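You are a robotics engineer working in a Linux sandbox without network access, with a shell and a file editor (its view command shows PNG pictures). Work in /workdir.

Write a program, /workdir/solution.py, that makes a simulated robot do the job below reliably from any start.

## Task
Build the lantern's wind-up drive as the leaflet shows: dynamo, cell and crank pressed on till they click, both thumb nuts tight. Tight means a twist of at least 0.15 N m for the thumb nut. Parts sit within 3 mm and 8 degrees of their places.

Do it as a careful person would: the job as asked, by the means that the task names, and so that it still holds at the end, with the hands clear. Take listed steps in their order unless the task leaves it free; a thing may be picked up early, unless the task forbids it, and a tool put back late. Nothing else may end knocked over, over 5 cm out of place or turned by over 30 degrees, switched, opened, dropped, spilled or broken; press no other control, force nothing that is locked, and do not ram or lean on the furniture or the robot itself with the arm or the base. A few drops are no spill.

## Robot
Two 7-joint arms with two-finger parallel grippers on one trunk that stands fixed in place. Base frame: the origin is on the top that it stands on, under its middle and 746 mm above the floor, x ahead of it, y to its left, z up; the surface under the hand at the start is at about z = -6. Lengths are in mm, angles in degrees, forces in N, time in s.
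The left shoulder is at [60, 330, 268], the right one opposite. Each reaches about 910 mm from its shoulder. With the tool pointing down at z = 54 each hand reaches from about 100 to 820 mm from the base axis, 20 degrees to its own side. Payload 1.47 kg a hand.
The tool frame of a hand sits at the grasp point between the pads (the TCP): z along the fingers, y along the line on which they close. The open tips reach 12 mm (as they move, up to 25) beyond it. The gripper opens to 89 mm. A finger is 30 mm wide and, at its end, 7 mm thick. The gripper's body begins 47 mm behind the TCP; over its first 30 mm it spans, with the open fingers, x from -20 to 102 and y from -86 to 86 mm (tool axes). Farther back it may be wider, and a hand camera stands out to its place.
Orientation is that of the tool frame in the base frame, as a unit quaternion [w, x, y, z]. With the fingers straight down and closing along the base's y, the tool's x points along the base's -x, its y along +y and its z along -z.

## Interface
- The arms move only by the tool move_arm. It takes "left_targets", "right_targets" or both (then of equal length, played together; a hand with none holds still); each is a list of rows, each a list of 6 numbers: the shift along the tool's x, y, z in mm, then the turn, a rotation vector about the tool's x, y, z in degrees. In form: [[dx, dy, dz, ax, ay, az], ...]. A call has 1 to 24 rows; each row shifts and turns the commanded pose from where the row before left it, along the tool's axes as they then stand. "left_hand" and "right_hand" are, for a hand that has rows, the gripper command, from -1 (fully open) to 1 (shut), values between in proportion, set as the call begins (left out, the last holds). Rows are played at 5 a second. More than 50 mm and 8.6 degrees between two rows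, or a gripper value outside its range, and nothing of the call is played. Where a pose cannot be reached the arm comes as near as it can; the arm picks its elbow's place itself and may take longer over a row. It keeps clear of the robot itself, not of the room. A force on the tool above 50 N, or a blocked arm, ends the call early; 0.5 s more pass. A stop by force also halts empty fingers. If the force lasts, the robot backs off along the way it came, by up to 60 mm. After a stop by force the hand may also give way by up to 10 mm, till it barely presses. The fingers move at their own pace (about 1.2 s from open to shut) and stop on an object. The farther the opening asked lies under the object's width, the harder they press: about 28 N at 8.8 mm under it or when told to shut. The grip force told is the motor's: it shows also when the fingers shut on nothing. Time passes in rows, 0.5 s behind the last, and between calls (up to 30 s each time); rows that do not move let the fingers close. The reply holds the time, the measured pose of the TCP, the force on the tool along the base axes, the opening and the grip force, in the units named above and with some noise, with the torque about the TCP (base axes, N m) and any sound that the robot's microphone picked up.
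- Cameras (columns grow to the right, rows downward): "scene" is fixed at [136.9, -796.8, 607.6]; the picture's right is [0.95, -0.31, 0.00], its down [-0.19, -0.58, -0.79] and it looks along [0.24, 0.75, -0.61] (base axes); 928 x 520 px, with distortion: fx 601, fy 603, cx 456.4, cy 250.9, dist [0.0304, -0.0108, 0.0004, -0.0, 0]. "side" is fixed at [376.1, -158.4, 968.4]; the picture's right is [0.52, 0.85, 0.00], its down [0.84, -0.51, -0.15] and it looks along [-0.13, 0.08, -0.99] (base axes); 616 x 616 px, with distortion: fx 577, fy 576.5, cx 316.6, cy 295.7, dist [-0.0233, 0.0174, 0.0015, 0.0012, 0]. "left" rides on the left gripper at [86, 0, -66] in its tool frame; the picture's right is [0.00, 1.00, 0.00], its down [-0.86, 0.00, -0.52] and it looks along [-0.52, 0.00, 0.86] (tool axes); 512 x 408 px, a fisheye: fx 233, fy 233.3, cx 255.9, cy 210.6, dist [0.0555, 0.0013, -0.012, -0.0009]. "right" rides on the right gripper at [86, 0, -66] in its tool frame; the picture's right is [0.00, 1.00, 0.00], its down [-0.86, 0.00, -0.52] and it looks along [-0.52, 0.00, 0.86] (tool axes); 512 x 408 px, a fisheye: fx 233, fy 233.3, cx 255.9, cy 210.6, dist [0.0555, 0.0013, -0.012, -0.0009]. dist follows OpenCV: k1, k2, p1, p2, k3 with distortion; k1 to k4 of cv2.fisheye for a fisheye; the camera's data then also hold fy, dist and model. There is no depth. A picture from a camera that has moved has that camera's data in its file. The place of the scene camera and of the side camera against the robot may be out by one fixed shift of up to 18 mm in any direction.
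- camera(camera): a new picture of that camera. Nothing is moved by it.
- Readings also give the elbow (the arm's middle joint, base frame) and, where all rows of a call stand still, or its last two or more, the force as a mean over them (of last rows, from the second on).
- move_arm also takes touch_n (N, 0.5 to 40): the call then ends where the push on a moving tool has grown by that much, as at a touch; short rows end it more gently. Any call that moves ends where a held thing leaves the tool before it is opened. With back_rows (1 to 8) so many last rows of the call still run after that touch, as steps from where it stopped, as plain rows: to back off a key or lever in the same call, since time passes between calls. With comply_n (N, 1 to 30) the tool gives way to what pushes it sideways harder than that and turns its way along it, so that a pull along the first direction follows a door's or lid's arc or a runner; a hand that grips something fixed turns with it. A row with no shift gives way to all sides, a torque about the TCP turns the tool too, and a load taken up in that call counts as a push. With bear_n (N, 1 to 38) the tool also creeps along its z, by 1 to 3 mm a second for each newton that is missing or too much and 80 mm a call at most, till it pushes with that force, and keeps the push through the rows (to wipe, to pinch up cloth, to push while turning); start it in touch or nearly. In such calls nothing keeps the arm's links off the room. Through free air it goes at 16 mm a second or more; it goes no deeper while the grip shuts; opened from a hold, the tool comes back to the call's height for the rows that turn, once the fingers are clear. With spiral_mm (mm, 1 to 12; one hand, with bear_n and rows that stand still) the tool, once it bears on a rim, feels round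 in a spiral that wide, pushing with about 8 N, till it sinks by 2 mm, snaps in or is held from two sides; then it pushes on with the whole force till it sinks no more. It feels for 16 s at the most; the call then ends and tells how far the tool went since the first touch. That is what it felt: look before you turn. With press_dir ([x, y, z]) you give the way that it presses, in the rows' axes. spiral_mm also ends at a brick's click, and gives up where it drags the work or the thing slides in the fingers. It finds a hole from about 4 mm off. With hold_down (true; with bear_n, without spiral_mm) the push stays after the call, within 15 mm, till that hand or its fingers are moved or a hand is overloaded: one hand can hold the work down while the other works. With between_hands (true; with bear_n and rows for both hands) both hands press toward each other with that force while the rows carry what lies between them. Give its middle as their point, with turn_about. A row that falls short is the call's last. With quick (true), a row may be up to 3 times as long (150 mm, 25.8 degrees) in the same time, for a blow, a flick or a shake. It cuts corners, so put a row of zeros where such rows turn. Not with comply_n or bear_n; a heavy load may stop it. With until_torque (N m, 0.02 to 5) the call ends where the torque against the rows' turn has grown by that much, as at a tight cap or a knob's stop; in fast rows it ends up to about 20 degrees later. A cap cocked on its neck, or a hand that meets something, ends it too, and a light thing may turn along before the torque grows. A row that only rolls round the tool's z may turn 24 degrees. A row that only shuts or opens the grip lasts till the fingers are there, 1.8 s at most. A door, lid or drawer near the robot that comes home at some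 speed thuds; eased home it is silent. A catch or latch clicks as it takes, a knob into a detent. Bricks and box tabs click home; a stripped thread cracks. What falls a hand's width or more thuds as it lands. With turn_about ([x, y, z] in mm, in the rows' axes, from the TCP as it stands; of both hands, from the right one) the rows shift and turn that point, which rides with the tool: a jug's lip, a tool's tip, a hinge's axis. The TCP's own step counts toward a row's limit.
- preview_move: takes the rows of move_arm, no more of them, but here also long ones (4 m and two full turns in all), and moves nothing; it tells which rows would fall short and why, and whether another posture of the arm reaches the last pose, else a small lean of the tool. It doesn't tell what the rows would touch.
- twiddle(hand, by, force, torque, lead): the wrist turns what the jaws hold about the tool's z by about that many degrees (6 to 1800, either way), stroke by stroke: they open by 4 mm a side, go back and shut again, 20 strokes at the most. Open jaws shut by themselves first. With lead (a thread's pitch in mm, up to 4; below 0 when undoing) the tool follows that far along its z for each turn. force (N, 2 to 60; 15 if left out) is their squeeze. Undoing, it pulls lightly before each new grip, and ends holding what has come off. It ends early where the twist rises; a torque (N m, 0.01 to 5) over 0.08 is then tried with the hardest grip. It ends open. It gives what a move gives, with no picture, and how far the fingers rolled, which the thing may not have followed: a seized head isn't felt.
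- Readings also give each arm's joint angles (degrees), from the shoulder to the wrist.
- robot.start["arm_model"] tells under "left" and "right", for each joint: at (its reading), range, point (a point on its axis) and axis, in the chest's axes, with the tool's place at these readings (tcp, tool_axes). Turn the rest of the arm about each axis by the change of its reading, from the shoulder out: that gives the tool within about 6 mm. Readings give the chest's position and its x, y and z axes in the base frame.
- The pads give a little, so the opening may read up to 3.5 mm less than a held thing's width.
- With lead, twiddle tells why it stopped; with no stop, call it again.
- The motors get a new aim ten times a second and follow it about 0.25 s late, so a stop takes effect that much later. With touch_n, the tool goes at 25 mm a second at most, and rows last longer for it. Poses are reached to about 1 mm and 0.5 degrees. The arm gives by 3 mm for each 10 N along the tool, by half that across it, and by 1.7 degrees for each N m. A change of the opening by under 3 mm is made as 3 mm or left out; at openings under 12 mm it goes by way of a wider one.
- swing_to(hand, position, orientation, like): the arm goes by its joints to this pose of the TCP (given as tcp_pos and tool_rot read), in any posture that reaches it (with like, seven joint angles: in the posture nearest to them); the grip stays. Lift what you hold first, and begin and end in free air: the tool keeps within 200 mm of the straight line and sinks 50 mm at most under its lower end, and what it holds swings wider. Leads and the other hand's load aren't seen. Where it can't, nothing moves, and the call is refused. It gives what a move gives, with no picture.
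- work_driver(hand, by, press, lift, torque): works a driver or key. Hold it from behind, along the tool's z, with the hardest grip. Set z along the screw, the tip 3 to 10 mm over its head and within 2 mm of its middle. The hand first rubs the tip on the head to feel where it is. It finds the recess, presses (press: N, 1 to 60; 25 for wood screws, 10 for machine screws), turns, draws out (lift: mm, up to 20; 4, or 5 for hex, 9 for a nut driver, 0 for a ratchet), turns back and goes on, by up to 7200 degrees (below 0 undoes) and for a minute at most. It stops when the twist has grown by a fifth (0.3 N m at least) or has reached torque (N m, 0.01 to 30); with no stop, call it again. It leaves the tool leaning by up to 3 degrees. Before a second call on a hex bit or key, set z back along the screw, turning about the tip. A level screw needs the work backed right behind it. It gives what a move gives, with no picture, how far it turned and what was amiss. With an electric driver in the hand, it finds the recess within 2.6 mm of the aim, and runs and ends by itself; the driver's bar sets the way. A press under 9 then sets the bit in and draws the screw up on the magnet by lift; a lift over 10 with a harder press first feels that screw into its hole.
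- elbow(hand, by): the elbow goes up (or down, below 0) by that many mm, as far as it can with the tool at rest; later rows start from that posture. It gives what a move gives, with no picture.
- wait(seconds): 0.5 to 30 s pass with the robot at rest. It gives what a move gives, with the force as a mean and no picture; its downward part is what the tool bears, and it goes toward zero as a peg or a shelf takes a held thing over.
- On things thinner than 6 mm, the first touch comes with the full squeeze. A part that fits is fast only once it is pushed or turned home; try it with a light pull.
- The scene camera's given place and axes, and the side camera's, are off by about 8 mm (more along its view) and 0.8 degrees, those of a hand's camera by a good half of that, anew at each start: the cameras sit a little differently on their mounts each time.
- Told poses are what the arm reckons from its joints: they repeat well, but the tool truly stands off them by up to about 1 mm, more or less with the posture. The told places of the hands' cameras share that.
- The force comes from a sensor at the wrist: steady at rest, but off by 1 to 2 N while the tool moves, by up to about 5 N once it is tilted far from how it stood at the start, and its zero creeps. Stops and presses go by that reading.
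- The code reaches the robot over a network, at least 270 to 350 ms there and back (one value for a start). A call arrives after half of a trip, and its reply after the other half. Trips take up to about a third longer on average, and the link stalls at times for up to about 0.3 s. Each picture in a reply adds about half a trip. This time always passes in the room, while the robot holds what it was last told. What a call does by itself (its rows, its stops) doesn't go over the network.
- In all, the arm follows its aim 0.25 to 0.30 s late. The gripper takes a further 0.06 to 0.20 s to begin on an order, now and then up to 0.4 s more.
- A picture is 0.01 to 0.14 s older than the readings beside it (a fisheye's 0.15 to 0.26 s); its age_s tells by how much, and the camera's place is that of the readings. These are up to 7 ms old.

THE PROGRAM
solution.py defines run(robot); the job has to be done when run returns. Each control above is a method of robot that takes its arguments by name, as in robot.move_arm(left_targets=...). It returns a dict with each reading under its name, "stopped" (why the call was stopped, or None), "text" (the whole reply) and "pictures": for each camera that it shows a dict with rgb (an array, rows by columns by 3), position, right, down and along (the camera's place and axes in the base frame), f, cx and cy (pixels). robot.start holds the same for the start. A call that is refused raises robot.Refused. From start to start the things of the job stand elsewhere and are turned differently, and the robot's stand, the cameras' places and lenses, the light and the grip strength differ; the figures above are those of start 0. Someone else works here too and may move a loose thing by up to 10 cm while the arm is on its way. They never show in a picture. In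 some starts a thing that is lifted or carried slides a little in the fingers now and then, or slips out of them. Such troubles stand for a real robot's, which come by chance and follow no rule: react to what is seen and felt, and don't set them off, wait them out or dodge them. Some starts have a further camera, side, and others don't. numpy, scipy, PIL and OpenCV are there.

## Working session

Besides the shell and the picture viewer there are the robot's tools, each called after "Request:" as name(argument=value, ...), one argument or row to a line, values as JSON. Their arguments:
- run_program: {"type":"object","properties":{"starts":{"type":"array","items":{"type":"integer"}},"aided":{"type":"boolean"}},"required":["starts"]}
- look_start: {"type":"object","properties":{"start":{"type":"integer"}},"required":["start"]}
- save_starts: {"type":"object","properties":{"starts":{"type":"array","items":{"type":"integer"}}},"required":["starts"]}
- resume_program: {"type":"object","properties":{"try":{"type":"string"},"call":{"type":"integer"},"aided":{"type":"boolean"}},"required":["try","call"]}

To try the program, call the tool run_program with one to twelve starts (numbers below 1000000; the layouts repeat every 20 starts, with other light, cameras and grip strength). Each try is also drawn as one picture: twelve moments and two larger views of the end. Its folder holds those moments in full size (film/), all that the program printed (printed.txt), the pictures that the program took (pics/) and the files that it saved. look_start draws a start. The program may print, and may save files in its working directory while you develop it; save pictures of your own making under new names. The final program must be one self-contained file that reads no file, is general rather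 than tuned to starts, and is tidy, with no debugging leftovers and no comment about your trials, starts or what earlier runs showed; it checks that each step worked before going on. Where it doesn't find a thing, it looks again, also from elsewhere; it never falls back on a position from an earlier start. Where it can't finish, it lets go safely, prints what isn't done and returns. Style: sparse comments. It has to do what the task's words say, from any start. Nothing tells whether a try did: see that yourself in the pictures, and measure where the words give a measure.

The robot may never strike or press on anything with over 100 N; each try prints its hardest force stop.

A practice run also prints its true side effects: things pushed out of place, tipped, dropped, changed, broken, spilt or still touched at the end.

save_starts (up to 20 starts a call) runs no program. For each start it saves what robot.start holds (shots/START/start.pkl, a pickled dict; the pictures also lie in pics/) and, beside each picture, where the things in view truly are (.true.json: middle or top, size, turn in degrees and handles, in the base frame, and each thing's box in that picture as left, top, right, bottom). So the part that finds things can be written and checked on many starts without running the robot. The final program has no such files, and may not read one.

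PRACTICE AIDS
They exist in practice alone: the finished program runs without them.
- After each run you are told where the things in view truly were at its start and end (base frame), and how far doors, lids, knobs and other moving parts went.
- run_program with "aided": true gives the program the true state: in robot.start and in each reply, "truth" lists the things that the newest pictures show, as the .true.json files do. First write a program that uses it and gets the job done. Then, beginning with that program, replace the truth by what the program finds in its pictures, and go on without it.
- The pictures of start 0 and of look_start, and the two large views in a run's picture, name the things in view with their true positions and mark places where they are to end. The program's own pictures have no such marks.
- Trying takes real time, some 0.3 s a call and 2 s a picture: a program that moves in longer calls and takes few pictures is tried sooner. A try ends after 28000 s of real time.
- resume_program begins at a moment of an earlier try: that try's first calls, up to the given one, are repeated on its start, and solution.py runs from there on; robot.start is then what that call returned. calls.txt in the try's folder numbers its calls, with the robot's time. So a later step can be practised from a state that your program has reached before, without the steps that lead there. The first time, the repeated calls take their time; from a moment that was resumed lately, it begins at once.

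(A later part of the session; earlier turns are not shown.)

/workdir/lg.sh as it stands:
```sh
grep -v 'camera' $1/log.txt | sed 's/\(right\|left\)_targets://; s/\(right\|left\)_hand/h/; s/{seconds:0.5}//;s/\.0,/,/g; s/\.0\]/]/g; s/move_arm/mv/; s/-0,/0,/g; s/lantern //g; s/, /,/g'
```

Request:
run_program(
  starts=[200,201,202,203,204,205,206,207,208,209,210,211],
)

```text
start 200: the program ran to its end; ended at 1716 s after 798 calls; force stops 1, the hardest at 52 N; side effects: none; picture: runs/017_start200/film.png
truly, at the start (base frame, mm): axle middle [239.0, 56.0, 33.0], turned -87.0 degrees; axle middle [241.0, 11.0, 33.0], turned -87.0 degrees; axle middle [244.0, -34.0, 33.0], turned -87.0 degrees; yellow gear middle [392.0, 126.0, 6.0], turned 164.0 degrees; blue gear middle [446.0, 26.0, 9.0], turned 113.0 degrees; white gear middle [215.0, -392.0, 19.0], turned -54.0 degrees; top plate middle [253.0, -184.0, 14.0], turned -87.0 degrees; dynamo middle [486.0, -87.0, 16.0], turned -31.0 degrees; storage cell middle [292.0, 125.0, 0.0], turned 121.0 degrees; thumb nut middle [282.0, -36.0, 5.0], turned -101.0 degrees; thumb nut middle [207.0, -330.0, 5.0], turned 15.0 degrees; lantern crank middle [474.0, -366.0, 8.0], turned -168.0 degrees; lantern drive frame middle [391.0, -150.0, 38.0], turned -87.0 degrees; leaflet middle [619.0, -137.0, 132.0], turned -87.0 degrees; project board middle [456.0, -146.0, 5.0], turned -87.0 degrees
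truly, at the end (base frame, mm): axle middle [393.0, -193.0, 39.0], turned -148.0 degrees; axle middle [391.0, -160.0, 39.0], turned -72.0 degrees; axle middle [389.0, -128.0, 39.0], turned -41.0 degrees; yellow gear middle [389.0, -128.0, 39.0], turned 153.0 degrees; blue gear middle [391.0, -160.0, 49.0], turned 72.0 degrees; white gear middle [393.0, -193.0, 69.0], turned -95.0 degrees; top plate middle [391.0, -149.0, 64.0], turned -86.0 degrees; dynamo middle [387.0, -95.0, 22.0], turned -103.0 degrees; storage cell middle [353.0, -92.0, 23.0], turned 119.0 degrees; thumb nut middle [396.0, -240.0, 72.0], turned -20.0 degrees; thumb nut middle [385.0, -60.0, 72.0], turned 11.0 degrees; lantern crank middle [395.0, -210.0, 94.0], turned -85.0 degrees
Trying again: the thumb nut slipped out
Done: the drive is built, its three press fits have clicked and both nuts are tight.
calls 798 cpu 226 clock 1715.5

start 201: the program ran to its end; ended at 1666 s after 723 calls; force stops 0; side effects: none; picture: runs/017_start201/film.png
truly, at the start (base frame, mm): axle middle [160.0, 158.0, 38.0], turned -86.0 degrees; axle middle [164.0, 113.0, 38.0], turned -86.0 degrees; axle middle [167.0, 68.0, 38.0], turned -86.0 degrees; yellow gear middle [283.0, 229.0, 11.0], turned -76.0 degrees; blue gear middle [341.0, 154.0, 14.0], turned 62.0 degrees; white gear middle [400.0, -274.0, 24.0], turned -158.0 degrees; top plate middle [179.0, -81.0, 19.0], turned -86.0 degrees; dynamo middle [163.0, 226.0, 12.0], turned 70.0 degrees; storage cell middle [124.0, 17.0, 14.0], turned -87.0 degrees; thumb nut middle [336.0, -279.0, 10.0], turned -8.0 degrees; thumb nut middle [492.0, -289.0, 10.0], turned 92.0 degrees; lantern crank middle [295.0, -193.0, 14.0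], turned -126.0 degrees; leaflet middle [544.0, -28.0, 138.0], turned -86.0 degrees; project board middle [381.0, -41.0, 10.0], turned -86.0 degrees; lantern drive frame middle [316.0, -46.0, 43.0], turned -86.0 degrees
truly, at the end (base frame, mm): axle middle [317.0, -87.0, 44.0], turned -99.0 degrees; axle middle [315.0, -54.0, 44.0], turned -100.0 degrees; axle middle [313.0, -22.0, 44.0], turned -57.0 degrees; yellow gear middle [313.0, -21.0, 44.0], turned -86.0 degrees; blue gear middle [315.0, -54.0, 54.0], turned -25.0 degrees; white gear middle [317.0, -87.0, 74.0], turned 175.0 degrees; top plate middle [314.0, -44.0, 69.0], turned -87.0 degrees; dynamo middle [311.0, 11.0, 27.0], turned 59.0 degrees; storage cell middle [277.0, 14.0, 28.0], turned 174.0 degrees; thumb nut middle [320.0, -134.0, 77.0], turned -1.0 degrees; thumb nut middle [309.0, 45.0, 77.0], turned 146.0 degrees; lantern crank middle [318.0, -105.0, 99.0], turned -86.0 degrees
Trying again: the thumb nut has moved
Trying again: the thumb nut is not where it was
Trying again: the crank slipped out
Done: the drive is built, its three press fits have clicked and both nuts are tight.
calls 723 cpu 259 clock 1666.0

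start 202: the program ran to its end; ended at 1824 s after 812 calls; force stops 0; side effects: none; picture: runs/017_start202/film.png
truly, at the start (base frame, mm): axle middle [205.0, 247.0, 36.0], turned -96.0 degrees; axle middle [200.0, 202.0, 36.0], turned -96.0 degrees; axle middle [196.0, 158.0, 36.0], turned -96.0 degrees; yellow gear middle [278.0, 256.0, 12.0], turned 60.0 degrees; blue gear middle [441.0, 287.0, 8.0], turned -68.0 degrees; white gear middle [291.0, -182.0, 22.0], turned 165.0 degrees; top plate middle [181.0, 8.0, 17.0], turned -96.0 degrees; dynamo middle [209.0, 306.0, 14.0], turned 179.0 degrees; storage cell middle [403.0, -79.0, 12.0], turned 24.0 degrees; thumb nut middle [407.0, 7.0, 8.0], turned -79.0 degrees; thumb nut middle [399.0, -262.0, 5.0], turned 166.0 degrees; lantern crank middle [112.0, -35.0, 8.0], turned -157.0 degrees; leaflet middle [550.0, -4.0, 135.0], turned -96.0 degrees; project board middle [387.0, 13.0, 8.0], turned -96.0 degrees; lantern drive frame middle [323.0, 19.0, 41.0], turned -96.0 degrees
truly, at the end (base frame, mm): axle middle [315.0, 19.0, 42.0], turned -68.0 degrees; axle middle [320.0, 51.0, 42.0], turned -57.0 degrees; axle middle [311.0, -13.0, 42.0], turned -129.0 degrees; yellow gear middle [320.0, 51.0, 42.0], turned -9.0 degrees; blue gear middle [315.0, 18.0, 52.0], turned -58.0 degrees; white gear middle [311.0, -14.0, 72.0], turned 160.0 degrees; top plate middle [317.0, 29.0, 67.0], turned -98.0 degrees; dynamo middle [324.0, 83.0, 25.0], turned 48.0 degrees; storage cell middle [291.0, 93.0, 26.0], turned -85.0 degrees; thumb nut middle [304.0, -60.0, 75.0], turned -35.0 degrees; thumb nut middle [329.0, 118.0, 75.0], turned -45.0 degrees; lantern crank middle [308.0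, -31.0, 97.0], turned -100.0 degrees
Trying again: the axle slipped out
Trying again: the axle slipped out
Trying again: the axle slipped out
Done: the drive is built, its three press fits have clicked and both nuts are tight.
calls 812 cpu 329 clock 1823.9

start 203: the program ran to its end; ended at 1607 s after 707 calls; force stops 0; side effects: none; picture: runs/017_start203/film.png
truly, at the start (base frame, mm): axle middle [233.0, 134.0, 34.0], turned -92.0 degrees; axle middle [231.0, 89.0, 34.0], turned -92.0 degrees; axle middle [229.0, 44.0, 34.0], turned -92.0 degrees; yellow gear middle [341.0, 153.0, 10.0], turned 132.0 degrees; blue gear middle [248.0, 198.0, 6.0], turned 180.0 degrees; white gear middle [491.0, -348.0, 20.0], turned -168.0 degrees; top plate middle [222.0, -106.0, 15.0], turned -92.0 degrees; dynamo middle [178.0, -80.0, 17.0], turned -154.0 degrees; storage cell middle [421.0, 195.0, 1.0], turned 29.0 degrees; thumb nut middle [220.0, -315.0, 6.0], turned 126.0 degrees; thumb nut middle [267.0, 28.0, 6.0], turned -9.0 degrees; lantern crank middle [328.0, -319.0, 9.0], turned 154.0 degrees; leaflet middle [592.0, -97.0, 133.0], turned -92.0 degrees; lantern drive frame middle [363.0, -87.0, 39.0], turned -92.0 degrees; project board middle [428.0, -90.0, 6.0], turned -92.0 degrees
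truly, at the end (base frame, mm): axle middle [360.0, -131.0, 40.0], turned -40.0 degrees; axle middle [348.0, -117.0, 10.0], turned -10.0 degrees; axle middle [364.0, -67.0, 40.0], turned -49.0 degrees; yellow gear middle [364.0, -66.0, 40.0], turned 144.0 degrees; blue gear middle [362.0, -98.0, 50.0], turned 178.0 degrees; white gear middle [360.0, -131.0, 69.0], turned -126.0 degrees; top plate middle [363.0, -88.0, 65.0], turned -94.0 degrees; dynamo middle [367.0, -34.0, 23.0], turned -99.0 degrees; storage cell middle [333.0, -27.0, 24.0], turned 72.0 degrees; thumb nut middle [357.0, -179.0, 73.0], turned 145.0 degrees; thumb nut middle [369.0, 1.0, 73.0], turned -37.0 degrees; lantern crank middle [359.0, -149.0, 95.0], turned -95.0 degrees
Trying again: the cell is not where it was
Done: the drive is built, its three press fits have clicked and both nuts are tight.
calls 707 cpu 208 clock 1606.8

start 204: the program ran to its end; ended at 1436 s after 604 calls; force stops 0; side effects: none; picture: runs/017_start204/film.png
truly, at the start (base frame, mm): axle middle [221.0, 181.0, 33.0], turned -86.0 degrees; axle middle [224.0, 136.0, 33.0], turned -86.0 degrees; axle middle [227.0, 91.0, 33.0], turned -86.0 degrees; yellow gear middle [448.0, 141.0, 10.0], turned -13.0 degrees; blue gear middle [237.0, 253.0, 1.0], turned 9.0 degrees; white gear middle [260.0, -232.0, 19.0], turned -28.0 degrees; top plate middle [238.0, -59.0, 15.0], turned -86.0 degrees; dynamo middle [153.0, 104.0, 11.0], turned 36.0 degrees; storage cell middle [178.0, 36.0, 9.0], turned 93.0 degrees; thumb nut middle [315.0, -310.0, -3.0], turned -122.0 degrees; thumb nut middle [464.0, -121.0, 6.0], turned 40.0 degrees; lantern crank middle [456.0, -296.0, 2.0], turned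 18.0 degrees; lantern drive frame middle [376.0, -24.0, 39.0], turned -86.0 degrees; project board middle [441.0, -20.0, 6.0], turned -86.0 degrees; leaflet middle [604.0, -8.0, 133.0], turned -86.0 degrees
truly, at the end (base frame, mm): axle middle [377.0, -69.0, 39.0], turned -112.0 degrees; axle middle [376.0, -37.0, 39.0], turned -134.0 degrees; axle middle [375.0, -4.0, 39.0], turned -46.0 degrees; yellow gear middle [375.0, -4.0, 40.0], turned 63.0 degrees; blue gear middle [376.0, -37.0, 50.0], turned -4.0 degrees; white gear middle [377.0, -70.0, 69.0], turned -116.0 degrees; top plate middle [376.0, -26.0, 65.0], turned -88.0 degrees; dynamo middle [374.0, 28.0, 23.0], turned 122.0 degrees; storage cell middle [340.0, 32.0, 24.0], turned -41.0 degrees; thumb nut middle [373.0, 63.0, 73.0], turned -128.0 degrees; thumb nut middle [378.0, -116.0, 73.0], turned 19.0 degrees; lantern crank middle [378.0, -87.0, 95.0], turned -88.0 degrees
Done: the drive is built, its three press fits have clicked and both nuts are tight.
calls 604 cpu 218 clock 1435.8

start 205: the program ran to its end; ended at 1666 s after 740 calls; force stops 0; side effects: none; picture: runs/017_start205/film.png
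truly, at the start (base frame, mm): axle middle [234.0, 104.0, 35.0], turned -93.0 degrees; axle middle [231.0, 59.0, 35.0], turned -93.0 degrees; axle middle [229.0, 14.0, 35.0], turned -93.0 degrees; yellow gear middle [364.0, 94.0, 11.0], turned 74.0 degrees; blue gear middle [236.0, 168.0, 7.0], turned -35.0 degrees; white gear middle [420.0, -278.0, 21.0], turned 13.0 degrees; top plate middle [220.0, -136.0, 16.0], turned -93.0 degrees; dynamo middle [191.0, 63.0, 18.0], turned -177.0 degrees; storage cell middle [360.0, 170.0, 2.0], turned 76.0 degrees; thumb nut middle [167.0, -110.0, 7.0], turned 49.0 degrees; thumb nut middle [254.0, -394.0, -2.0], turned -113.0 degrees; lantern crank middle [334.0, -268.0, 10.0], turned -80.0 degrees; leaflet middle [590.0, -131.0, 134.0], turned -93.0 degrees; lantern drive frame middle [362.0, -119.0, 40.0], turned -93.0 degrees; project board middle [426.0, -122.0, 7.0], turned -93.0 degrees
truly, at the end (base frame, mm): axle middle [360.0, -158.0, 41.0], turned -63.0 degrees; axle middle [362.0, -125.0, 41.0], turned -63.0 degrees; axle middle [364.0, -93.0, 41.0], turned -138.0 degrees; yellow gear middle [364.0, -93.0, 41.0], turned 57.0 degrees; blue gear middle [362.0, -125.0, 51.0], turned -9.0 degrees; white gear middle [360.0, -158.0, 71.0], turned 25.0 degrees; top plate middle [362.0, -115.0, 66.0], turned -93.0 degrees; dynamo middle [365.0, -60.0, 24.0], turned 132.0 degrees; storage cell middle [331.0, -53.0, 25.0], turned 74.0 degrees; thumb nut middle [367.0, -25.0, 74.0], turned 85.0 degrees; thumb nut middle [358.0, -205.0, 74.0], turned -152.0 degrees; lantern crank middle [359.0, -176.0, 96.0], turned -92.0 degrees
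Trying again: the fingers missed the blue gear
Done: the drive is built, its three press fits have clicked and both nuts are tight.
calls 740 cpu 241 clock 1665.7

start 206: the program ran to its end; ended at 1591 s after 669 calls; force stops 0; side effects: none; picture: runs/017_start206/film.png
truly, at the start (base frame, mm): axle middle [266.0, 167.0, 37.0], turned -89.0 degrees; axle middle [267.0, 122.0, 37.0], turned -89.0 degrees; axle middle [267.0, 77.0, 37.0], turned -89.0 degrees; yellow gear middle [388.0, 216.0, 13.0], turned -37.0 degrees; blue gear middle [492.0, 114.0, 14.0], turned 103.0 degrees; white gear middle [327.0, -334.0, 18.0], turned 172.0 degrees; top plate middle [268.0, -73.0, 19.0], turned -89.0 degrees; dynamo middle [504.0, 28.0, 20.0], turned -147.0 degrees; storage cell middle [312.0, -99.0, 13.0], turned 109.0 degrees; thumb nut middle [428.0, -216.0, 10.0], turned 156.0 degrees; thumb nut middle [272.0, -246.0, 10.0], turned 85.0 degrees; lantern crank middle [204.0, -215.0, 9.0], turned 155.0 degrees; lantern drive frame middle [408.0, -47.0, 42.0], turned -89.0 degrees; project board middle [473.0, -47.0, 10.0], turned -89.0 degrees; leaflet middle [637.0, -45.0, 137.0], turned -89.0 degrees
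truly, at the end (base frame, mm): axle middle [407.0, -90.0, 43.0], turned -44.0 degrees; axle middle [407.0, -57.0, 43.0], turned -60.0 degrees; axle middle [407.0, -25.0, 43.0], turned -50.0 degrees; yellow gear middle [407.0, -25.0, 44.0], turned -52.0 degrees; blue gear middle [407.0, -57.0, 54.0], turned 174.0 degrees; white gear middle [407.0, -91.0, 73.0], turned 170.0 degrees; top plate middle [407.0, -48.0, 69.0], turned -91.0 degrees; dynamo middle [408.0, 7.0, 26.0], turned 152.0 degrees; storage cell middle [374.0, 13.0, 28.0], turned -52.0 degrees; thumb nut middle [406.0, -138.0, 77.0], turned 161.0 degrees; thumb nut middle [408.0, 42.0, 77.0], turned 136.0 degrees; lantern crank middle [407.0, -108.0, 99.0], turned -90.0 degrees
Done: the drive is built, its three press fits have clicked and both nuts are tight.
calls 669 cpu 223 clock 1590.0

start 207: the program ran to its end; ended at 1542 s after 667 calls; force stops 0; side effects: none; picture: runs/017_start207/film.png
truly, at the start (base frame, mm): axle middle [245.0, 107.0, 34.0], turned -94.0 degrees; axle middle [241.0, 62.0, 34.0], turned -94.0 degrees; axle middle [238.0, 17.0, 34.0], turned -94.0 degrees; yellow gear middle [446.0, 99.0, 11.0], turned 174.0 degrees; blue gear middle [309.0, 97.0, 11.0], turned 179.0 degrees; white gear middle [302.0, -386.0, 18.0], turned 23.0 degrees; top plate middle [226.0, -132.0, 16.0], turned -94.0 degrees; dynamo middle [457.0, -84.0, 17.0], turned 110.0 degrees; storage cell middle [393.0, 158.0, 1.0], turned 39.0 degrees; thumb nut middle [290.0, -31.0, 7.0], turned 174.0 degrees; thumb nut middle [456.0, -157.0, 7.0], turned 90.0 degrees; lantern crank middle [197.0, -290.0, 10.0], turned -104.0 degrees; leaflet middle [595.0, -136.0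, 134.0], turned -94.0 degrees; project board middle [432.0, -124.0, 7.0], turned -94.0 degrees; lantern drive frame middle [367.0, -118.0, 40.0], turned -94.0 degrees
truly, at the end (base frame, mm): axle middle [363.0, -160.0, 40.0], turned -79.0 degrees; axle middle [367.0, -128.0, 40.0], turned -143.0 degrees; axle middle [371.0, -96.0, 40.0], turned -145.0 degrees; yellow gear middle [370.0, -96.0, 41.0], turned 153.0 degrees; blue gear middle [367.0, -128.0, 51.0], turned -157.0 degrees; white gear middle [363.0, -161.0, 70.0], turned 18.0 degrees; top plate middle [368.0, -119.0, 66.0], turned -96.0 degrees; dynamo middle [374.0, -63.0, 24.0], turned 74.0 degrees; storage cell middle [341.0, -55.0, 25.0], turned -1.0 degrees; thumb nut middle [378.0, -29.0, 74.0], turned 117.0 degrees; thumb nut middle [358.0, -208.0, 74.0], turned 107.0 degrees; lantern crank middle [362.0, -178.0, 96.0], turned -96.0 degrees
Trying again: the dynamo has not clicked home
Done: the drive is built, its three press fits have clicked and both nuts are tight.
calls 667 cpu 239 clock 1542.0

start 208: the program ran to its end; ended at 1419 s after 613 calls; force stops 0; side effects: none; picture: runs/017_start208/film.png
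truly, at the start (base frame, mm): axle middle [274.0, 240.0, 32.0], turned -94.0 degrees; axle middle [271.0, 195.0, 32.0], turned -94.0 degrees; axle middle [267.0, 150.0, 32.0], turned -94.0 degrees; yellow gear middle [475.0, 277.0, 7.0], turned -161.0 degrees; blue gear middle [486.0, -17.0, 9.0], turned 95.0 degrees; white gear middle [469.0, -209.0, 18.0], turned 57.0 degrees; top plate middle [257.0, 1.0, 14.0], turned -94.0 degrees; dynamo middle [415.0, 290.0, 10.0], turned -86.0 degrees; storage cell middle [317.0, 98.0, 8.0], turned 66.0 degrees; thumb nut middle [301.0, -37.0, 5.0], turned 16.0 degrees; thumb nut middle [219.0, 50.0, 5.0], turned -15.0 degrees; lantern crank middle [337.0, -148.0, 8.0], turned 37.0 degrees; leaflet middle [626.0, 0.0, 132.0], turned -94.0 degrees; lantern drive frame middle [398.0, 16.0, 38.0], turned -94.0 degrees; project board middle [463.0, 11.0, 5.0], turned -94.0 degrees
truly, at the end (base frame, mm): axle middle [393.0, -24.0, 38.0], turned -67.0 degrees; axle middle [396.0, 9.0, 38.0], turned -66.0 degrees; axle middle [400.0, 41.0, 38.0], turned -66.0 degrees; yellow gear middle [400.0, 41.0, 39.0], turned -167.0 degrees; blue gear middle [396.0, 8.0, 49.0], turned 179.0 degrees; white gear middle [393.0, -24.0, 68.0], turned 83.0 degrees; top plate middle [398.0, 19.0, 64.0], turned -96.0 degrees; dynamo middle [403.0, 73.0, 22.0], turned -94.0 degrees; storage cell middle [370.0, 82.0, 23.0], turned -147.0 degrees; thumb nut middle [407.0, 108.0, 72.0], turned -30.0 degrees; thumb nut middle [388.0, -71.0, 72.0], turned 30.0 degrees; lantern crank middle [391.0, -41.0, 94.0], turned -96.0 degrees
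Done: the drive is built, its three press fits have clicked and both nuts are tight.
calls 613 cpu 211 clock 1419.0

start 209: the program ran to its end; ended at 1561 s after 706 calls; force stops 0; side effects: none; picture: runs/017_start209/film.png
truly, at the start (base frame, mm): axle middle [205.0, 138.0, 38.0], turned -84.0 degrees; axle middle [210.0, 93.0, 38.0], turned -84.0 degrees; axle middle [215.0, 49.0, 38.0], turned -84.0 degrees; yellow gear middle [152.0, 94.0, 14.0], turned 2.0 degrees; blue gear middle [284.0, 199.0, 12.0], turned -116.0 degrees; white gear middle [253.0, -343.0, 22.0], turned 6.0 degrees; top plate middle [231.0, -100.0, 19.0], turned -84.0 degrees; dynamo middle [276.0, -2.0, 21.0], turned 126.0 degrees; storage cell middle [189.0, -106.0, 14.0], turned 69.0 degrees; thumb nut middle [472.0, -163.0, 10.0], turned 164.0 degrees; thumb nut middle [456.0, -337.0, 1.0], turned 53.0 degrees; lantern crank middle [393.0, -293.0, 13.0], turned -14.0 degrees; lantern drive frame middle [367.0, -60.0, 43.0], turned -84.0 degrees; leaflet middle [595.0, -35.0, 137.0], turned -84.0 degrees; project board middle [432.0, -53.0, 10.0], turned -84.0 degrees
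truly, at the end (base frame, mm): axle middle [368.0, -97.0, 44.0], turned -25.0 degrees; axle middle [366.0, -65.0, 44.0], turned -101.0 degrees; axle middle [364.0, -32.0, 44.0], turned -69.0 degrees; yellow gear middle [364.0, -33.0, 44.0], turned 36.0 degrees; blue gear middle [366.0, -65.0, 54.0], turned -111.0 degrees; white gear middle [368.0, -98.0, 74.0], turned 9.0 degrees; top plate middle [365.0, -55.0, 69.0], turned -86.0 degrees; dynamo middle [362.0, 0.0, 27.0], turned 10.0 degrees; storage cell middle [327.0, 3.0, 28.0], turned -30.0 degrees; thumb nut middle [371.0, -145.0, 77.0], turned 157.0 degrees; thumb nut middle [359.0, 35.0, 77.0], turned 64.0 degrees; lantern crank middle [370.0, -115.0, 99.0], turned -86.0 degrees
Trying again: the thumb nut slipped out
Trying again: the crank is not where it was
Done: the drive is built, its three press fits have clicked and both nuts are tight.
calls 706 cpu 252 clock 1560.6

start 210: the program ran to its end; ended at 1565 s after 631 calls; force stops 0; side effects: none; picture: runs/017_start210/film.png
truly, at the start (base frame, mm): axle middle [226.0, 296.0, 41.0], turned -84.0 degrees; axle middle [230.0, 252.0, 41.0], turned -84.0 degrees; axle middle [235.0, 207.0, 41.0], turned -84.0 degrees; yellow gear middle [351.0, 374.0, 14.0], turned -148.0 degrees; blue gear middle [481.0, 373.0, 16.0], turned -149.0 degrees; white gear middle [239.0, -114.0, 27.0], turned 169.0 degrees; top plate middle [249.0, 57.0, 23.0], turned -84.0 degrees; dynamo middle [271.0, 331.0, 24.0], turned -19.0 degrees; storage cell middle [189.0, 134.0, 17.0], turned 133.0 degrees; thumb nut middle [458.0, 212.0, 14.0], turned -140.0 degrees; thumb nut middle [372.0, -188.0, 5.0], turned -21.0 degrees; lantern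 crank middle [492.0, -144.0, 17.0], turned 46.0 degrees; leaflet middle [614.0, 119.0, 141.0], turned -84.0 degrees; lantern drive frame middle [386.0, 96.0, 46.0], turned -84.0 degrees; project board middle [451.0, 103.0, 14.0], turned -84.0 degrees
truly, at the end (base frame, mm): axle middle [388.0, 56.0, 47.0], turned -145.0 degrees; axle middle [385.0, 88.0, 47.0], turned -115.0 degrees; axle middle [382.0, 121.0, 47.0], turned -100.0 degrees; yellow gear middle [383.0, 121.0, 47.0], turned -159.0 degrees; blue gear middle [385.0, 88.0, 57.0], turned -145.0 degrees; white gear middle [387.0, 56.0, 77.0], turned 158.0 degrees; top plate middle [383.0, 99.0, 72.0], turned -85.0 degrees; dynamo middle [380.0, 153.0, 30.0], turned -44.0 degrees; storage cell middle [345.0, 155.0, 32.0], turned 74.0 degrees; thumb nut middle [392.0, 9.0, 80.0], turned -142.0 degrees; thumb nut middle [377.0, 188.0, 80.0], turned -23.0 degrees; lantern crank middle [389.0, 38.0, 103.0], turned -86.0 degrees
Done: the drive is built, its three press fits have clicked and both nuts are tight.
calls 631 cpu 211 clock 1564.4

start 211: the program ran to its end; ended at 1440 s after 620 calls; force stops 0; side effects: none; picture: runs/017_start211/film.png
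truly, at the start (base frame, mm): axle middle [219.0, 219.0, 36.0], turned -90.0 degrees; axle middle [219.0, 174.0, 36.0], turned -90.0 degrees; axle middle [220.0, 129.0, 36.0], turned -90.0 degrees; yellow gear middle [349.0, 191.0, 13.0], turned -169.0 degrees; blue gear middle [340.0, 289.0, 8.0], turned 3.0 degrees; white gear middle [337.0, -210.0, 22.0], turned 38.0 degrees; top plate middle [221.0, -21.0, 18.0], turned -90.0 degrees; dynamo middle [264.0, 109.0, 19.0], turned 76.0 degrees; storage cell middle [445.0, -147.0, 12.0], turned 139.0 degrees; thumb nut middle [195.0, -150.0, 9.0], turned 78.0 degrees; thumb nut middle [219.0, -194.0, 9.0], turned 54.0 degrees; lantern crank middle [168.0, 67.0, 12.0], turned 66.0 degrees; leaflet middle [589.0, 7.0, 136.0], turned -90.0 degrees; project board middle [425.0, 6.0, 9.0], turned -90.0 degrees; lantern drive frame middle [360.0, 6.0, 41.0], turned -90.0 degrees
truly, at the end (base frame, mm): axle middle [360.0, -37.0, 42.0], turned -149.0 degrees; axle middle [360.0, -5.0, 42.0], turned -119.0 degrees; axle middle [359.0, 28.0, 42.0], turned -45.0 degrees; yellow gear middle [360.0, 28.0, 42.0], turned -95.0 degrees; blue gear middle [360.0, -5.0, 52.0], turned 4.0 degrees; white gear middle [360.0, -38.0, 72.0], turned 38.0 degrees; top plate middle [360.0, 5.0, 67.0], turned -89.0 degrees; dynamo middle [359.0, 61.0, 25.0], turned 166.0 degrees; storage cell middle [325.0, 65.0, 26.0], turned 57.0 degrees; thumb nut middle [359.0, 96.0, 75.0], turned 147.0 degrees; thumb nut middle [360.0, -84.0, 75.0], turned 45.0 degrees; lantern crank middle [361.0, -55.0, 98.0], turned -88.0 degrees
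Done: the drive is built, its three press fits have clicked and both nuts are tight.
calls 620 cpu 196 clock 1439.1
```

```bash
cd /workdir; cat nt.sh seg.sh; L=$(find runs/017_start203 -name log.txt); grep -n "axle" $L | cut -c1-200
```

```text
# notes only: nt.sh RUN from to
sh seg.sh $1 $2 $3 200 | grep '##\|REFUSED' | grep -v "${4:-pregrasp}" | sed 's/^## //; s/\(\.[0-9]\)0\b/\1/g' | tr '\n' ';'; echo
# seg.sh RUN from to
sh lg.sh runs/$1 | awk -v a=$2 -v b=$3 '{n=($1=="##")?substr($2,2)+0:$1+0} n>=a && n<=b' | grep -v 'every row is in reach' | sed 's/ M\[[^]]*\]//; s/ HEARD.*//; s/stopped in row \([0-9]*\) ([a-z]* hand):/r\1/' | cut -c1-${4:-230}
280:## @233 inspect axle 0.55 [228.26,44.48,33.40] 0.17 [-0.18,1.38,-0.14] -0.15
284:## @236 plan axle left True [0.00,0.00,0.06] lean 0.00 0.00 left 0.00 [0.00,0.00,50.00] 6
286:## @237 pregrasp axle 70 0.70 [-0.01,-0.12,-0.00]
318:## @261 seated axle 1 0.43 [0.02,0.01,-1.12] 45.00
329:## @271 inspect axle 0.58 [231.55,89.36,33.12] 0.31 [1.33,1.29,-0.42] -0.43
333:## @274 plan axle left True [0.00,0.00,0.00] lean 0.00 0.00 left 0.00 [0.00,0.00,50.00] 6
335:## @275 pregrasp axle 70 0.58 [-0.28,0.34,0.00]
403:## @324 seated axle 1 0.27 [-0.00,-0.01,1.18] 45.00
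415:## @335 inspect axle 0.52 [232.10,134.45,33.82] 0.20 [0.08,1.42,0.28] 0.27
419:## @338 plan axle left True [0.00,0.12,1.20] lean 0.00 0.00 left 0.00 [0.00,0.00,50.00] 6
421:## @339 pregrasp axle 70 0.49 [0.38,-0.42,-0.00]
442:## @355 seated axle 1 0.34 [0.00,-0.00,-0.20] 45.00
```

```bash
cd /workdir && L=$(find runs/017_start200 -name log.txt); grep -n -i -E "50 N|force on|stopped|TROUBLE" $L | grep -v TOUCH | cut -c1-330 | head; cat dev.py | head -60
```

```text
142:118 r move_arm {bear_n:38,right_targets:[0.0,0.0,0.0,0.0,0.0,0.0]} t232.3 p[388.0,-95.3,62.7] F[-1.5,-2.0,3.3] M[0.09,0.02,-0.01] o0.0 g19.7 stops so far: 1, the hardest at 52 N | stopped in row 5 (right hand): the force on the tool passed its limit at 52 N (the readings are from after the stop); the commanded pose is now th
555:452 r move_arm {right_targets:[-95.0,49.0,-84.8,-0.1,-0.0,26.1]} t820.2 p[312.4,-39.1,109.6] F[0.6,0.3,-1.0] M[-0.05,0.08,0.0] o0.0 g23.0 stops so far: 1, the hardest at 52 N | stopped in row 5 (right hand): the held thing left the tool; the commanded pose is now the measured one
556:## @452 TROUBLE the thumb nut slipped out
791:637 r twiddle {by:1150,force:15,torque:0.06,lead:1.0} t1267.0 p[383.7,-63.6,95.9] F[0.4,0.1,-0.6] M[-0.02,0.06,0.0] o36.4 g0.1 stops so far: 1, the hardest at 52 N | fingers rolled: 847.0 | strokes: 7 | stopped: the twist at the wrist rose to the torque asked for
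879:706 r twiddle {by:1150,force:15,torque:0.06,lead:1.0} t1542.2 p[395.8,-240.8,92.7] F[1.1,0.0,-1.0] M[-0.01,0.17,-0.01] o36.4 g0.0 stops so far: 1, the hardest at 52 N | fingers rolled: 838.0 | strokes: 7 | stopped: the twist at the wrist rose to the torque asked for
import pickle,glob,time,sys,os
for _f in sorted(glob.glob('/workdir/src/[a-z]_*.py')):
    exec(compile(open(_f).read(),_f,'exec'))
from vis import save,tile,look_at
RUNS=['005_start0','005_start2','005_start14','006_start4','006_start9','006_start13','006_start17','006_start18','006_start19']
def tool_of(r,h):
    T=shift(r[h+'_tcp_pos']); T[:3,:3]=Rot.from_quat(np.roll(r[h+'_tool_rot'],-1)).as_matrix(); return T
def load(run):
    cams={};out=[]
    for f in sorted(glob.glob(f'/workdir/runs/{run}/snap*.pkl')):
        d=pickle.load(open(f,'rb')); p,r=d[:2]; w=os.path.basename(f)[:-4].split('_'); h='left' if 'left' in w else 'right'
        cams.setdefault(h,Camera(p))
        v=View(p,cams[h],tool_of(r,h),r[h+'_opening']); v.hand=h; v.tag=w[-1]; v.n=int(w[0][4:]); v.pic=p; v.r=r
        v.truth,v.c=d[2:] if len(d)>2 else (None,None)
        out.append(v)
    return out
def overlay(v,shape,T,px=300,solids=(),zoom=1.25,step=1.5):
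    P,_=shape.edges(apply(inv(T),v.eye),step); al=v.project(apply(T,P))
    _,uv,_=v.outline(shape,T,step,solids)
    c=(al.min(0)+al.max(0))/2; k=px/(np.ptp(al,axis=0).max()*zoom)
    A=np.array([[-k,0,px/2+k*c[0]],[0,-k,px/2+k*c[1]]]);im=cv2.warpAffine((255*(np.clip(v.img,0,255)/255)**0.75).astype(np.uint8),A,(px,px),flags=cv2.INTER_CUBIC)
    for q in uv@A[:,:2].T+A[:,2]:
        q=np.round(q).astype(int)
        if px>=300: cv2.circle(im,tuple(q),1,(0,255,255),-1)
        elif 0<=q.min() and q.max()<px: im[q[1],q[0]]=(0,255,255)
    return im
np.set_printoptions(precision=2,suppress=True,linewidth=170)
def loadcal(run):
    vs=load(run); cf=f'/tmp/cal_{run}.pkl'
    if not os.path.exists(cf):
        o={}
        for h in HANDS:
            sv=[v for v in vs if v.hand==h and v.tag=='survey']; fv=[v for v in vs if v.hand==h and v.tag=='frame']
            F=calibrate(sv+fv,fit_frame(sv[1],next(spot_frame(sv[1])),reaches=(8,6,4,3,2,1.5),lift=10)); o[h]=(F,sv[0].camera.fix)
        pickle.dump(o,open(cf,'wb'))
    o=pickle.load(open(cf,'rb'))
    for v in vs: v.F,v.camera.fix=o[v.hand]
    for h in HANDS:
        v=[v for v in vs if v.hand==h][1]; balance(v,v.F)
    return vs
TAGS=dict(yellow=YELLOW,blue=BLUE,white=WHITE,dynamo=DYNAMO,cell=CELL,nut=NUT,crank=CRANK)
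def groups(tags=TAGS,runs=RUNS):
    for r in runs:
        vs=[v for v in loadcal(r) if not (r=='005_start14' and v.n>=32)]
        for k,g in itertools.groupby([v for v in vs if v.tag in tags],lambda v:(v.tag,tuple(v.c))):
            yield r,k[0],list(g)
class Fake:
    Refused=Exception
    def __init__(s,n): s.start=pickle.load(open(f'/workdir/shots/{n}/start.pkl','rb'))
    def note(s,*a): print('##',*[np.round(x,2) if isinstance(x,(float,np.ndarray)) else x for x in a])
KINDS={k.name:k for k in (YELLOW,BLUE,WHITE,DYNAMO,CELL,NUT,CRANK,AXLE,PLATE)}
def kept(pat,by=''):
    for f in sorted(glob.glob(f'/workdir/runs/{pat}.pkl')):
        d=pickle.load(open(f,'rb'))
        if by not in d['by']: continue
        c=Camera(d['pic']); c.fix=d['fix']; c.board_tint=d['tint']
        v=View(d['pic'],c,d['tool'],d['opening']); v.d=d; v.f=f[14:-4]
        yield v
def put(arm,T,q=None,op=None):
    q=arm.chain.posture(T) if q is None else arm.chain.solve(T,q)
```

```bash
cd /workdir && sh seg.sh 017_start203 276 326 170 | sed 's/left_targets://; s/move_arm //'
```

```text
276 l mv {touch_n:5,[-0.6,0.1,9,0.3,-0.4,0.2]} t516.4 p[231.3,89.8,94] F[0.3,0.2,0.1] o20.0 g0.0 
277 l mv {touch_n:5,[0.2,0,22.9,-0.1,0.3,-0.3]} t518.3 p[231.1,89.7,71.2] F[0.1,0.1,0.2] o20.0 g0.1 
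278 l mv {[0,0,0,0,0,0],h:1.0} t520.0 p[231.1,89.6,71.4] F[0.3,0.2,0.2] o5.5 g26.7 
281 l mv {[100.6,-198.6,-48,-0.1,-0.1,-45.5]} t524.2 p[364.8,-96.1,119.6] F[0.2,0.2,0.2] o5.5 g26.5 q[48,18,7,114,-3,49,-35] 
282 l wait  t525.5 p[364.5,-95.6,119.6] F[0.2,0.1,0] o5.5 g26.9 
## @283 frame 0.53 [0.82,-0.45] -0.28
284 l mv {touch_n:3.5,[1,0.5,1,-0.4,-0.4,0.4]} t527.7 p[363.8,-96,118] F[0.1,-0.1,0] o5.5 g27.2 
285 l mv {touch_n:3.5,[0.6,-0.2,2.9,0.2,0.2,-0.1]} t529.0 p[364.4,-96.8,115.6] F[0.4,0.2,0] o5.5 g27.2 
286 l mv {touch_n:3.5,[-0.2,0.4,3,0.1,0.1,-0.1]} t530.3 p[364.5,-96.7,112.6] F[0.1,0.1,0.1] o5.5 g26.8 
287 l mv {touch_n:3.5,[-0.1,0.5,5.4,0.1,0.1,-0.1]} t532.4 p[363.8,-95.9,110.1] F[0.1,0.4,0.1] o5.5 g27.1 r6 TOUCH
## @287 entry [-0.36,0.06,32.53] [-0.24,-0.23,0.41]
288 l mv {bear_n:8,[0,0,0,0,0,0]} t534.6 p[363.5,-96.9,104.1] F[0.4,0.1,-0.1] o5.5 g26.8 
## @288 push [0.65,-0.21,26.53] [-0.24,-0.23,0.41]
289 l mv {touch_n:5,[0,0.1,27.5,0,0,0]} t536.2 p[363.6,-96.7,98.8] F[0.6,-0.1,0.2] o5.5 g27.5 r4 TOUCH
## @289 down [0.54,-0.01,21.23] [-0.33,-0.31,0.41]
290 l mv {[0,-0.1,-15.8,0,0,0]} t538.7 p[363.5,-96.9,115] F[0.3,0.1,-0.2] o5.5 g26.7 
291 l mv {touch_n:3.5,[-0.4,-1.7,1,-0.3,-0.2,0.4]} t539.8 p[365.1,-96.9,113.5] F[0.2,-0.1,-0.1] o5.5 g27.3 
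292 l mv {touch_n:3.5,[-0.3,-0.1,0.9,0.1,0.2,-0.1]} t540.9 p[365.9,-95.5,112.9] F[0.3,0.2,0] o5.5 g27.2 
293 l mv {touch_n:3.5,[1.1,0.6,5.7,0.5,-0.2,-0.1]} t543.1 p[364.8,-96.9,110] F[-0.3,0.1,0.1] o5.5 g27.2 r6 TOUCH
## @293 probe [0.60,1.09,32.43] [-0.24,-0.23,-0.08]
294 l mv {bear_n:8,[0,0,0,0,0,0]} t545.2 p[365.3,-97.4,109.9] F[-2.6,1.6,7.9] o5.5 g27.0 
295 l mv {[0,0,-3.2,0,0,0]} t546.4 p[364.9,-96.9,109.7] F[-1,-1.4,1.9] o5.5 g27.0 
## @295 push [0.90,1.09,32.13] [-0.48,-0.15,-0.08]
296 l mv {[0,0,-4.9,0,0,0]} t547.9 p[364.7,-96.4,112.4] F[0.1,0.1,-0.1] o5.5 g27.1 
297 l mv {touch_n:3.5,[-0.9,0.1,1,-0.2,-0.2,-0.1]} t549.0 p[365.3,-95.8,111.6] F[0.2,0.1,-0.1] o5.5 g27.3 
298 l mv {touch_n:3.5,[-0.2,0.7,4.4,0.1,0.1,-0.1]} t550.8 p[365.1,-95.7,110.9] F[0.1,0,0.5] o5.5 g27.0 r5 TOUCH
## @298 probe [-1.00,0.94,33.33] [0.09,0.09,-0.08]
299 l mv {bear_n:8,[0,0,0,0,0,0]} t553.0 p[365.5,-97.3,110.6] F[-1.3,0.9,7.8] o5.5 g27.2 
300 l mv {[0,0,-3.1,0,0,0]} t554.1 p[365.4,-96.8,110.7] F[-0.4,-0.9,3.6] o5.5 g26.7 
## @300 push [0.39,1.18,33.13] [-0.16,0.17,-0.08]
301 l mv {[0,0,-4,0,0,0]} t555.4 p[365,-95.7,112.4] F[0.3,-0.1,0.1] o5.5 g27.7 
302 l mv {touch_n:3.5,[-0.1,1.6,1,0.1,0.2,-0.1]} t556.5 p[363.5,-96,111.8] F[0.1,0,-0.1] o5.5 g27.2 
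303 l mv {touch_n:3.5,[-0.5,0.1,4.6,-0.2,-0.2,0.4]} t558.4 p[363.6,-95.5,110.7] F[0.3,0,0.7] o5.5 g27.1 r5 TOUCH
## @303 probe [-0.95,-0.36,33.13] [-0.08,-0.07,-0.08]
304 l mv {bear_n:8,[0,0,0,0,0,0]} t560.5 p[363.8,-97,110.8] F[-1.2,1.1,8.1] o5.5 g26.9 
305 l mv {[0,0,-3.2,0,0,0]} t561.6 p[363.5,-96.2,110.8] F[-0.2,-1.3,2.5] o5.5 g26.7 
## @305 push [0.05,-0.33,33.23] [-0.32,-0.15,-0.08]
306 l mv {[0,0,-4,0,0,0]} t562.9 p[362.9,-94.9,112.2] F[0.1,0.1,-0.1] o5.5 g27.2 
307 l mv {touch_n:3.5,[1.7,0,1,-0.2,0,-0.1]} t564.0 p[363.7,-96.9,111.8] F[0.3,0,0.1] o5.5 g27.4 
308 l mv {touch_n:3.5,[-0.3,0.9,4.6,-0.2,-0.2,-0.1]} t566.1 p[362.6,-97.4,111] F[0.2,0.2,0.8] o5.5 g26.6 r5 TOUCH
## @308 probe [0.49,-1.81,33.44] [0.33,0.32,0.08]
309 l mv {bear_n:8,[0,0,0,0,0,0]} t568.2 p[363.5,-98.6,110.3] F[-1.3,1.2,8] o5.5 g27.0 
310 l mv {[0,0,-3.2,0,0,0]} t569.3 p[363.3,-97.9,110.6] F[-0.1,-1.4,2.3] o5.5 g26.8 
## @310 push [1.37,-1.08,33.03] [0.01,0.33,-0.08]
311 l mv {[0,0,-4,0,0,0]} t570.6 p[363,-96.5,112.5] F[0.3,0.1,0.1] o5.5 g26.6 
312 l mv {touch_n:3.5,[1.1,-0.5,1,0.3,0.1,0.1]} t571.7 p[363.1,-98.5,111.5] F[0.2,0.2,0.2] o5.5 g27.0 
313 l mv {touch_n:3.5,[-0.9,-0.3,4.3,0.3,0.1,0.1]} t573.6 p[364.2,-97.9,110.1] F[0.2,-0.1,0.6] o5.5 g26.4 r5 TOUCH
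## @313 probe [1.83,0.33,32.53] [-0.40,-0.07,0.08]
314 l mv {bear_n:8,[0,0,0,0,0,0]} t575.7 p[364.3,-99.3,110.2] F[-0.8,0.7,7.6] o5.5 g27.2 
315 l mv {[0,0,-3,0,0,0]} t576.8 p[364.2,-98.9,110.2] F[-0.9,-0.2,4.6] o5.5 g26.7 
## @315 push [3.03,0.37,32.63] [-0.56,-0.07,-0.08]
316 l mv {[0,0,-4.4,0,0,0]} t578.4 p[363.9,-97.2,111.9] F[0.2,0.2,0] o5.5 g26.7 
317 l mv {touch_n:3.5,[-1.8,2,1,-0.2,-0.3,0.1]} t579.7 p[362.6,-95.8,111] F[0.4,-0.2,0.2] o5.5 g26.3 
318 l mv {touch_n:3.5,[-0.4,0.7,3.8,0.3,0.1,0.1]} t581.5 p[361.4,-95.9,110.3] F[0.1,0.2,0.4] o5.5 g27.2 r4 TOUCH
## @318 probe [-0.67,-2.95,32.73] [0.09,0.25,0.08]
319 l mv {bear_n:8,[0,0,0,0,0,0]} t583.6 p[361.4,-97.2,110.1] F[-1.8,1.4,7.9] o5.5 g27.0 
320 l mv {[0,0,-3.2,0,0,0]} t584.7 p[362,-95.9,108.2] F[0.1,0.1,-0.1] o5.5 g27.0 
## @320 push [-0.90,-1.96,30.63] [0.25,-0.08,0.08]
321 l mv {touch_n:5,[0.3,0,31.6,0,0,0]} t587.2 p[360.7,-95.7,76.1] F[-0.1,1.3,0.1] o5.9 g26.8 
## @321 down [-0.95,-3.16,-1.47] [0.16,-0.16,-0.08]
322 l mv {[0,0,0,0,0,0],h:0.66} t588.5 p[361.5,-95.6,76.6] F[0.2,0,0.2] o14.8 g0.1 
323 l mv {[-0.6,-0.1,-57,0,0,0]} t590.4 p[361.1,-95.4,133.8] F[0.3,0,0] o14.8 g0.1 
## @324 frame 0.51 [3.60,1.93] -0.01
## @324 seated axle 1 0.27 [-0.00,-0.01,1.18] 45.00
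325 l mv {[0,0,0,0,0,0],h:0.32} t593.3 p[361.2,-95.5,133.5] F[0.3,0,0] o30.0 g0.1 
```

```bash
cd /workdir && sh seg.sh 017_start200 110 122 200 | sed 's/right_targets://; s/move_arm //'; sed -n 60,120p dev.py
```

```text
110 r mv {[0.1,0,2.7,0.2,0.3,-0.2]} t219.0 p[388.2,-96.1,70.1] F[-0.2,-0.6,-0.6] o0.0 g19.9 
111 r mv {touch_n:3,[0.7,0.3,9.7,-0.7,0.1,0.2]} t221.2 p[387.6,-94.5,63.8] F[-0.2,-0.8,-0.3] o0.0 g20.0 r7 TOUCH
112 r mv {bear_n:16,[0,0,0,0,0,0]} t223.2 p[388.1,-94.1,63.6] F[-5.2,-4,16.5] o0.0 g22.3 
113 r mv {[0,0,-6.6,0,0,0]} t224.2 p[388,-94.4,64.7] F[0.2,-0.5,-0.6] o0.0 g19.9 
## @113 press 16 2.30 []
114 r mv {bear_n:27,[0,0,0,0,0,0]} t226.3 p[388.3,-94.3,62.4] F[-8.7,-7.2,25.8] o0.0 g21.4 heard: snap
115 r mv {[0,0,-10.3,0,0,0]} t227.3 p[387.6,-94.6,64.6] F[-0.2,-0.5,-0.5] o0.0 g20.0 
## @115 press 27 2.20 [snap]
116 r mv {bear_n:38,[0,0,0,0,0,0]} t229.4 p[388.1,-94.2,62.5] F[-11.9,-10.7,34.2] o0.0 g22.2 
117 r mv {[-0.1,0,-13.7,0,0,0]} t230.7 p[387.1,-95,65.5] F[0.1,-0.9,-0.6] o0.0 g19.9 
## @117 press 38 3.10 [snap]
118 r mv {bear_n:38,[0,0,0,0,0,0]} t232.3 p[388,-95.3,62.7] F[-1.5,-2,3.3] o0.0 g19.7 stops so far: 1,the hardest at 52 N | r5 the force on the tool passed its limit at 52 N (the readings are from aft
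119 r mv {[0,0,-1.3,0,0,0]} t233.4 p[387.6,-95.2,63] F[-0.1,-0.8,-0.6] o0.0 g19.8 stops so far: 1,the hardest at 52 N
## @119 press 38 0.60 [snap]
120 r mv {[-0.3,-0.1,-35,0,0,0]} t234.9 p[388.2,-95.1,98.4] F[-0.2,-0.6,-1.1] o0.0 g19.7 stops so far: 1,the hardest at 52 N
121 r mv {[0,0,0,0,0,0],h:-0.01} t236.8 p[388.1,-95.1,98.2] F[-0.3,-0.5,-1] o44.8 g0.2 stops so far: 1,the hardest at 52 N
## @122 frame 0.49 [-1.22,1.16] -0.25
## @122 seated dynamo 1 0.42 [-0.01,0.01,-1.10] 15.00
    q=arm.chain.posture(T) if q is None else arm.chain.solve(T,q)
    arm.readings.update({arm.name+'_tcp_pos':T[:3,3],arm.name+'_tool_rot':np.roll(Rot.from_matrix(T[:3,:3]).as_quat(),1),arm.name+'_joint angles':q}); arm.aim=T
    if op is not None: arm.readings[arm.name+'_opening']=op
def job_at(v):
    j=Job(Fake(int(v.f.split('start')[1].split('/')[0])%20)); d=v.d
    j.frame,j.board=d['frame'],d['board']; j.levels={h:j.board[2,3] for h in HANDS}
    for k,T,s in d['things']:
        t=Thing(KINDS[k],T); t.seat=None if s is None else SEATS[s]; j.things.append(t)
    put(j.arms[d['hand']],d['tool'],op=d['opening'])
    return j
TN={'storage cell':'cell','lantern crank':'crank'}
def truth_at(run,n):
    """last known true centres up to call n"""
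    out={}
    for f in sorted(glob.glob(f'/workdir/runs/{run}/k*.pkl')):
        if int(f[-8:-4])>n: break
        tr=pickle.load(open(f,'rb'))['truth'] or []
        for name in {t['name'] for t in tr}:
            new=[np.array(t['centre'],float) for t in tr if t['name']==name and 'centre' in t]
            k=TN.get(name,name); out[k]=new+(out.get(k,[])[:4] if k in('thumb nut','axle') else [])
    return out
def topmap(j,t,px=240,half=100):
    sp=j.space(t); im=np.full((px,px,3),255,np.uint8); c=t.centre
    g=np.stack(np.meshgrid(np.linspace(-half,half,px),np.linspace(half,-half,px),[0]),-1)[:,:,0]@j.frame[:3,:3].T+[c[0],c[1],j.board[2,3]+50]
    h=50-sp.falls(g.reshape(-1,3)).reshape(px,px); im[h>1]=(255,170,170); im[h<-1]=(200,200,200)
    for P,col in ((sp.points,None),(apply(t.pose,t.kind.points),(0,160,0))):
        q=((P-c)@j.frame[:3,:3])[:,:2]*[1,-1]*px/2/half+px/2
        for p,z in zip(q.round().astype(int),P[:,2]):
            if 0<=p.min() and p.max()<px: im[p[1],p[0]]=col or (0,0,min(255,int(4*max(z,0))))
    return im
def last3(run,n,k=3):
    fs=[f for f in sorted(glob.glob(f'/workdir/runs/{run}/k*.pkl')) if int(f[-8:-4])<=n]
    return [next(kept(f[14:-4])) for f in fs[-k:]]
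def crop(v,p,px=200,k=1.6,text=''):
    c=v.project(np.array(p,float)); A=np.array([[k,0,px/2-k*c[0]],[0,k,px/2-k*c[1]]]); im=cv2.warpAffine(v.d['pic']['rgb'],A,(px,px),flags=cv2.INTER_CUBIC)
    cv2.circle(im,(px//2,px//2),2,(255,0,255)); cv2.putText(im,text or v.f[9:],(3,12),0,0.4,(255,255,0)); return im
def sheet(cols,f='/tmp/a.png'):
    from PIL import Image
    Image.fromarray(np.hstack([np.vstack(c) for c in cols])).save(f)
```

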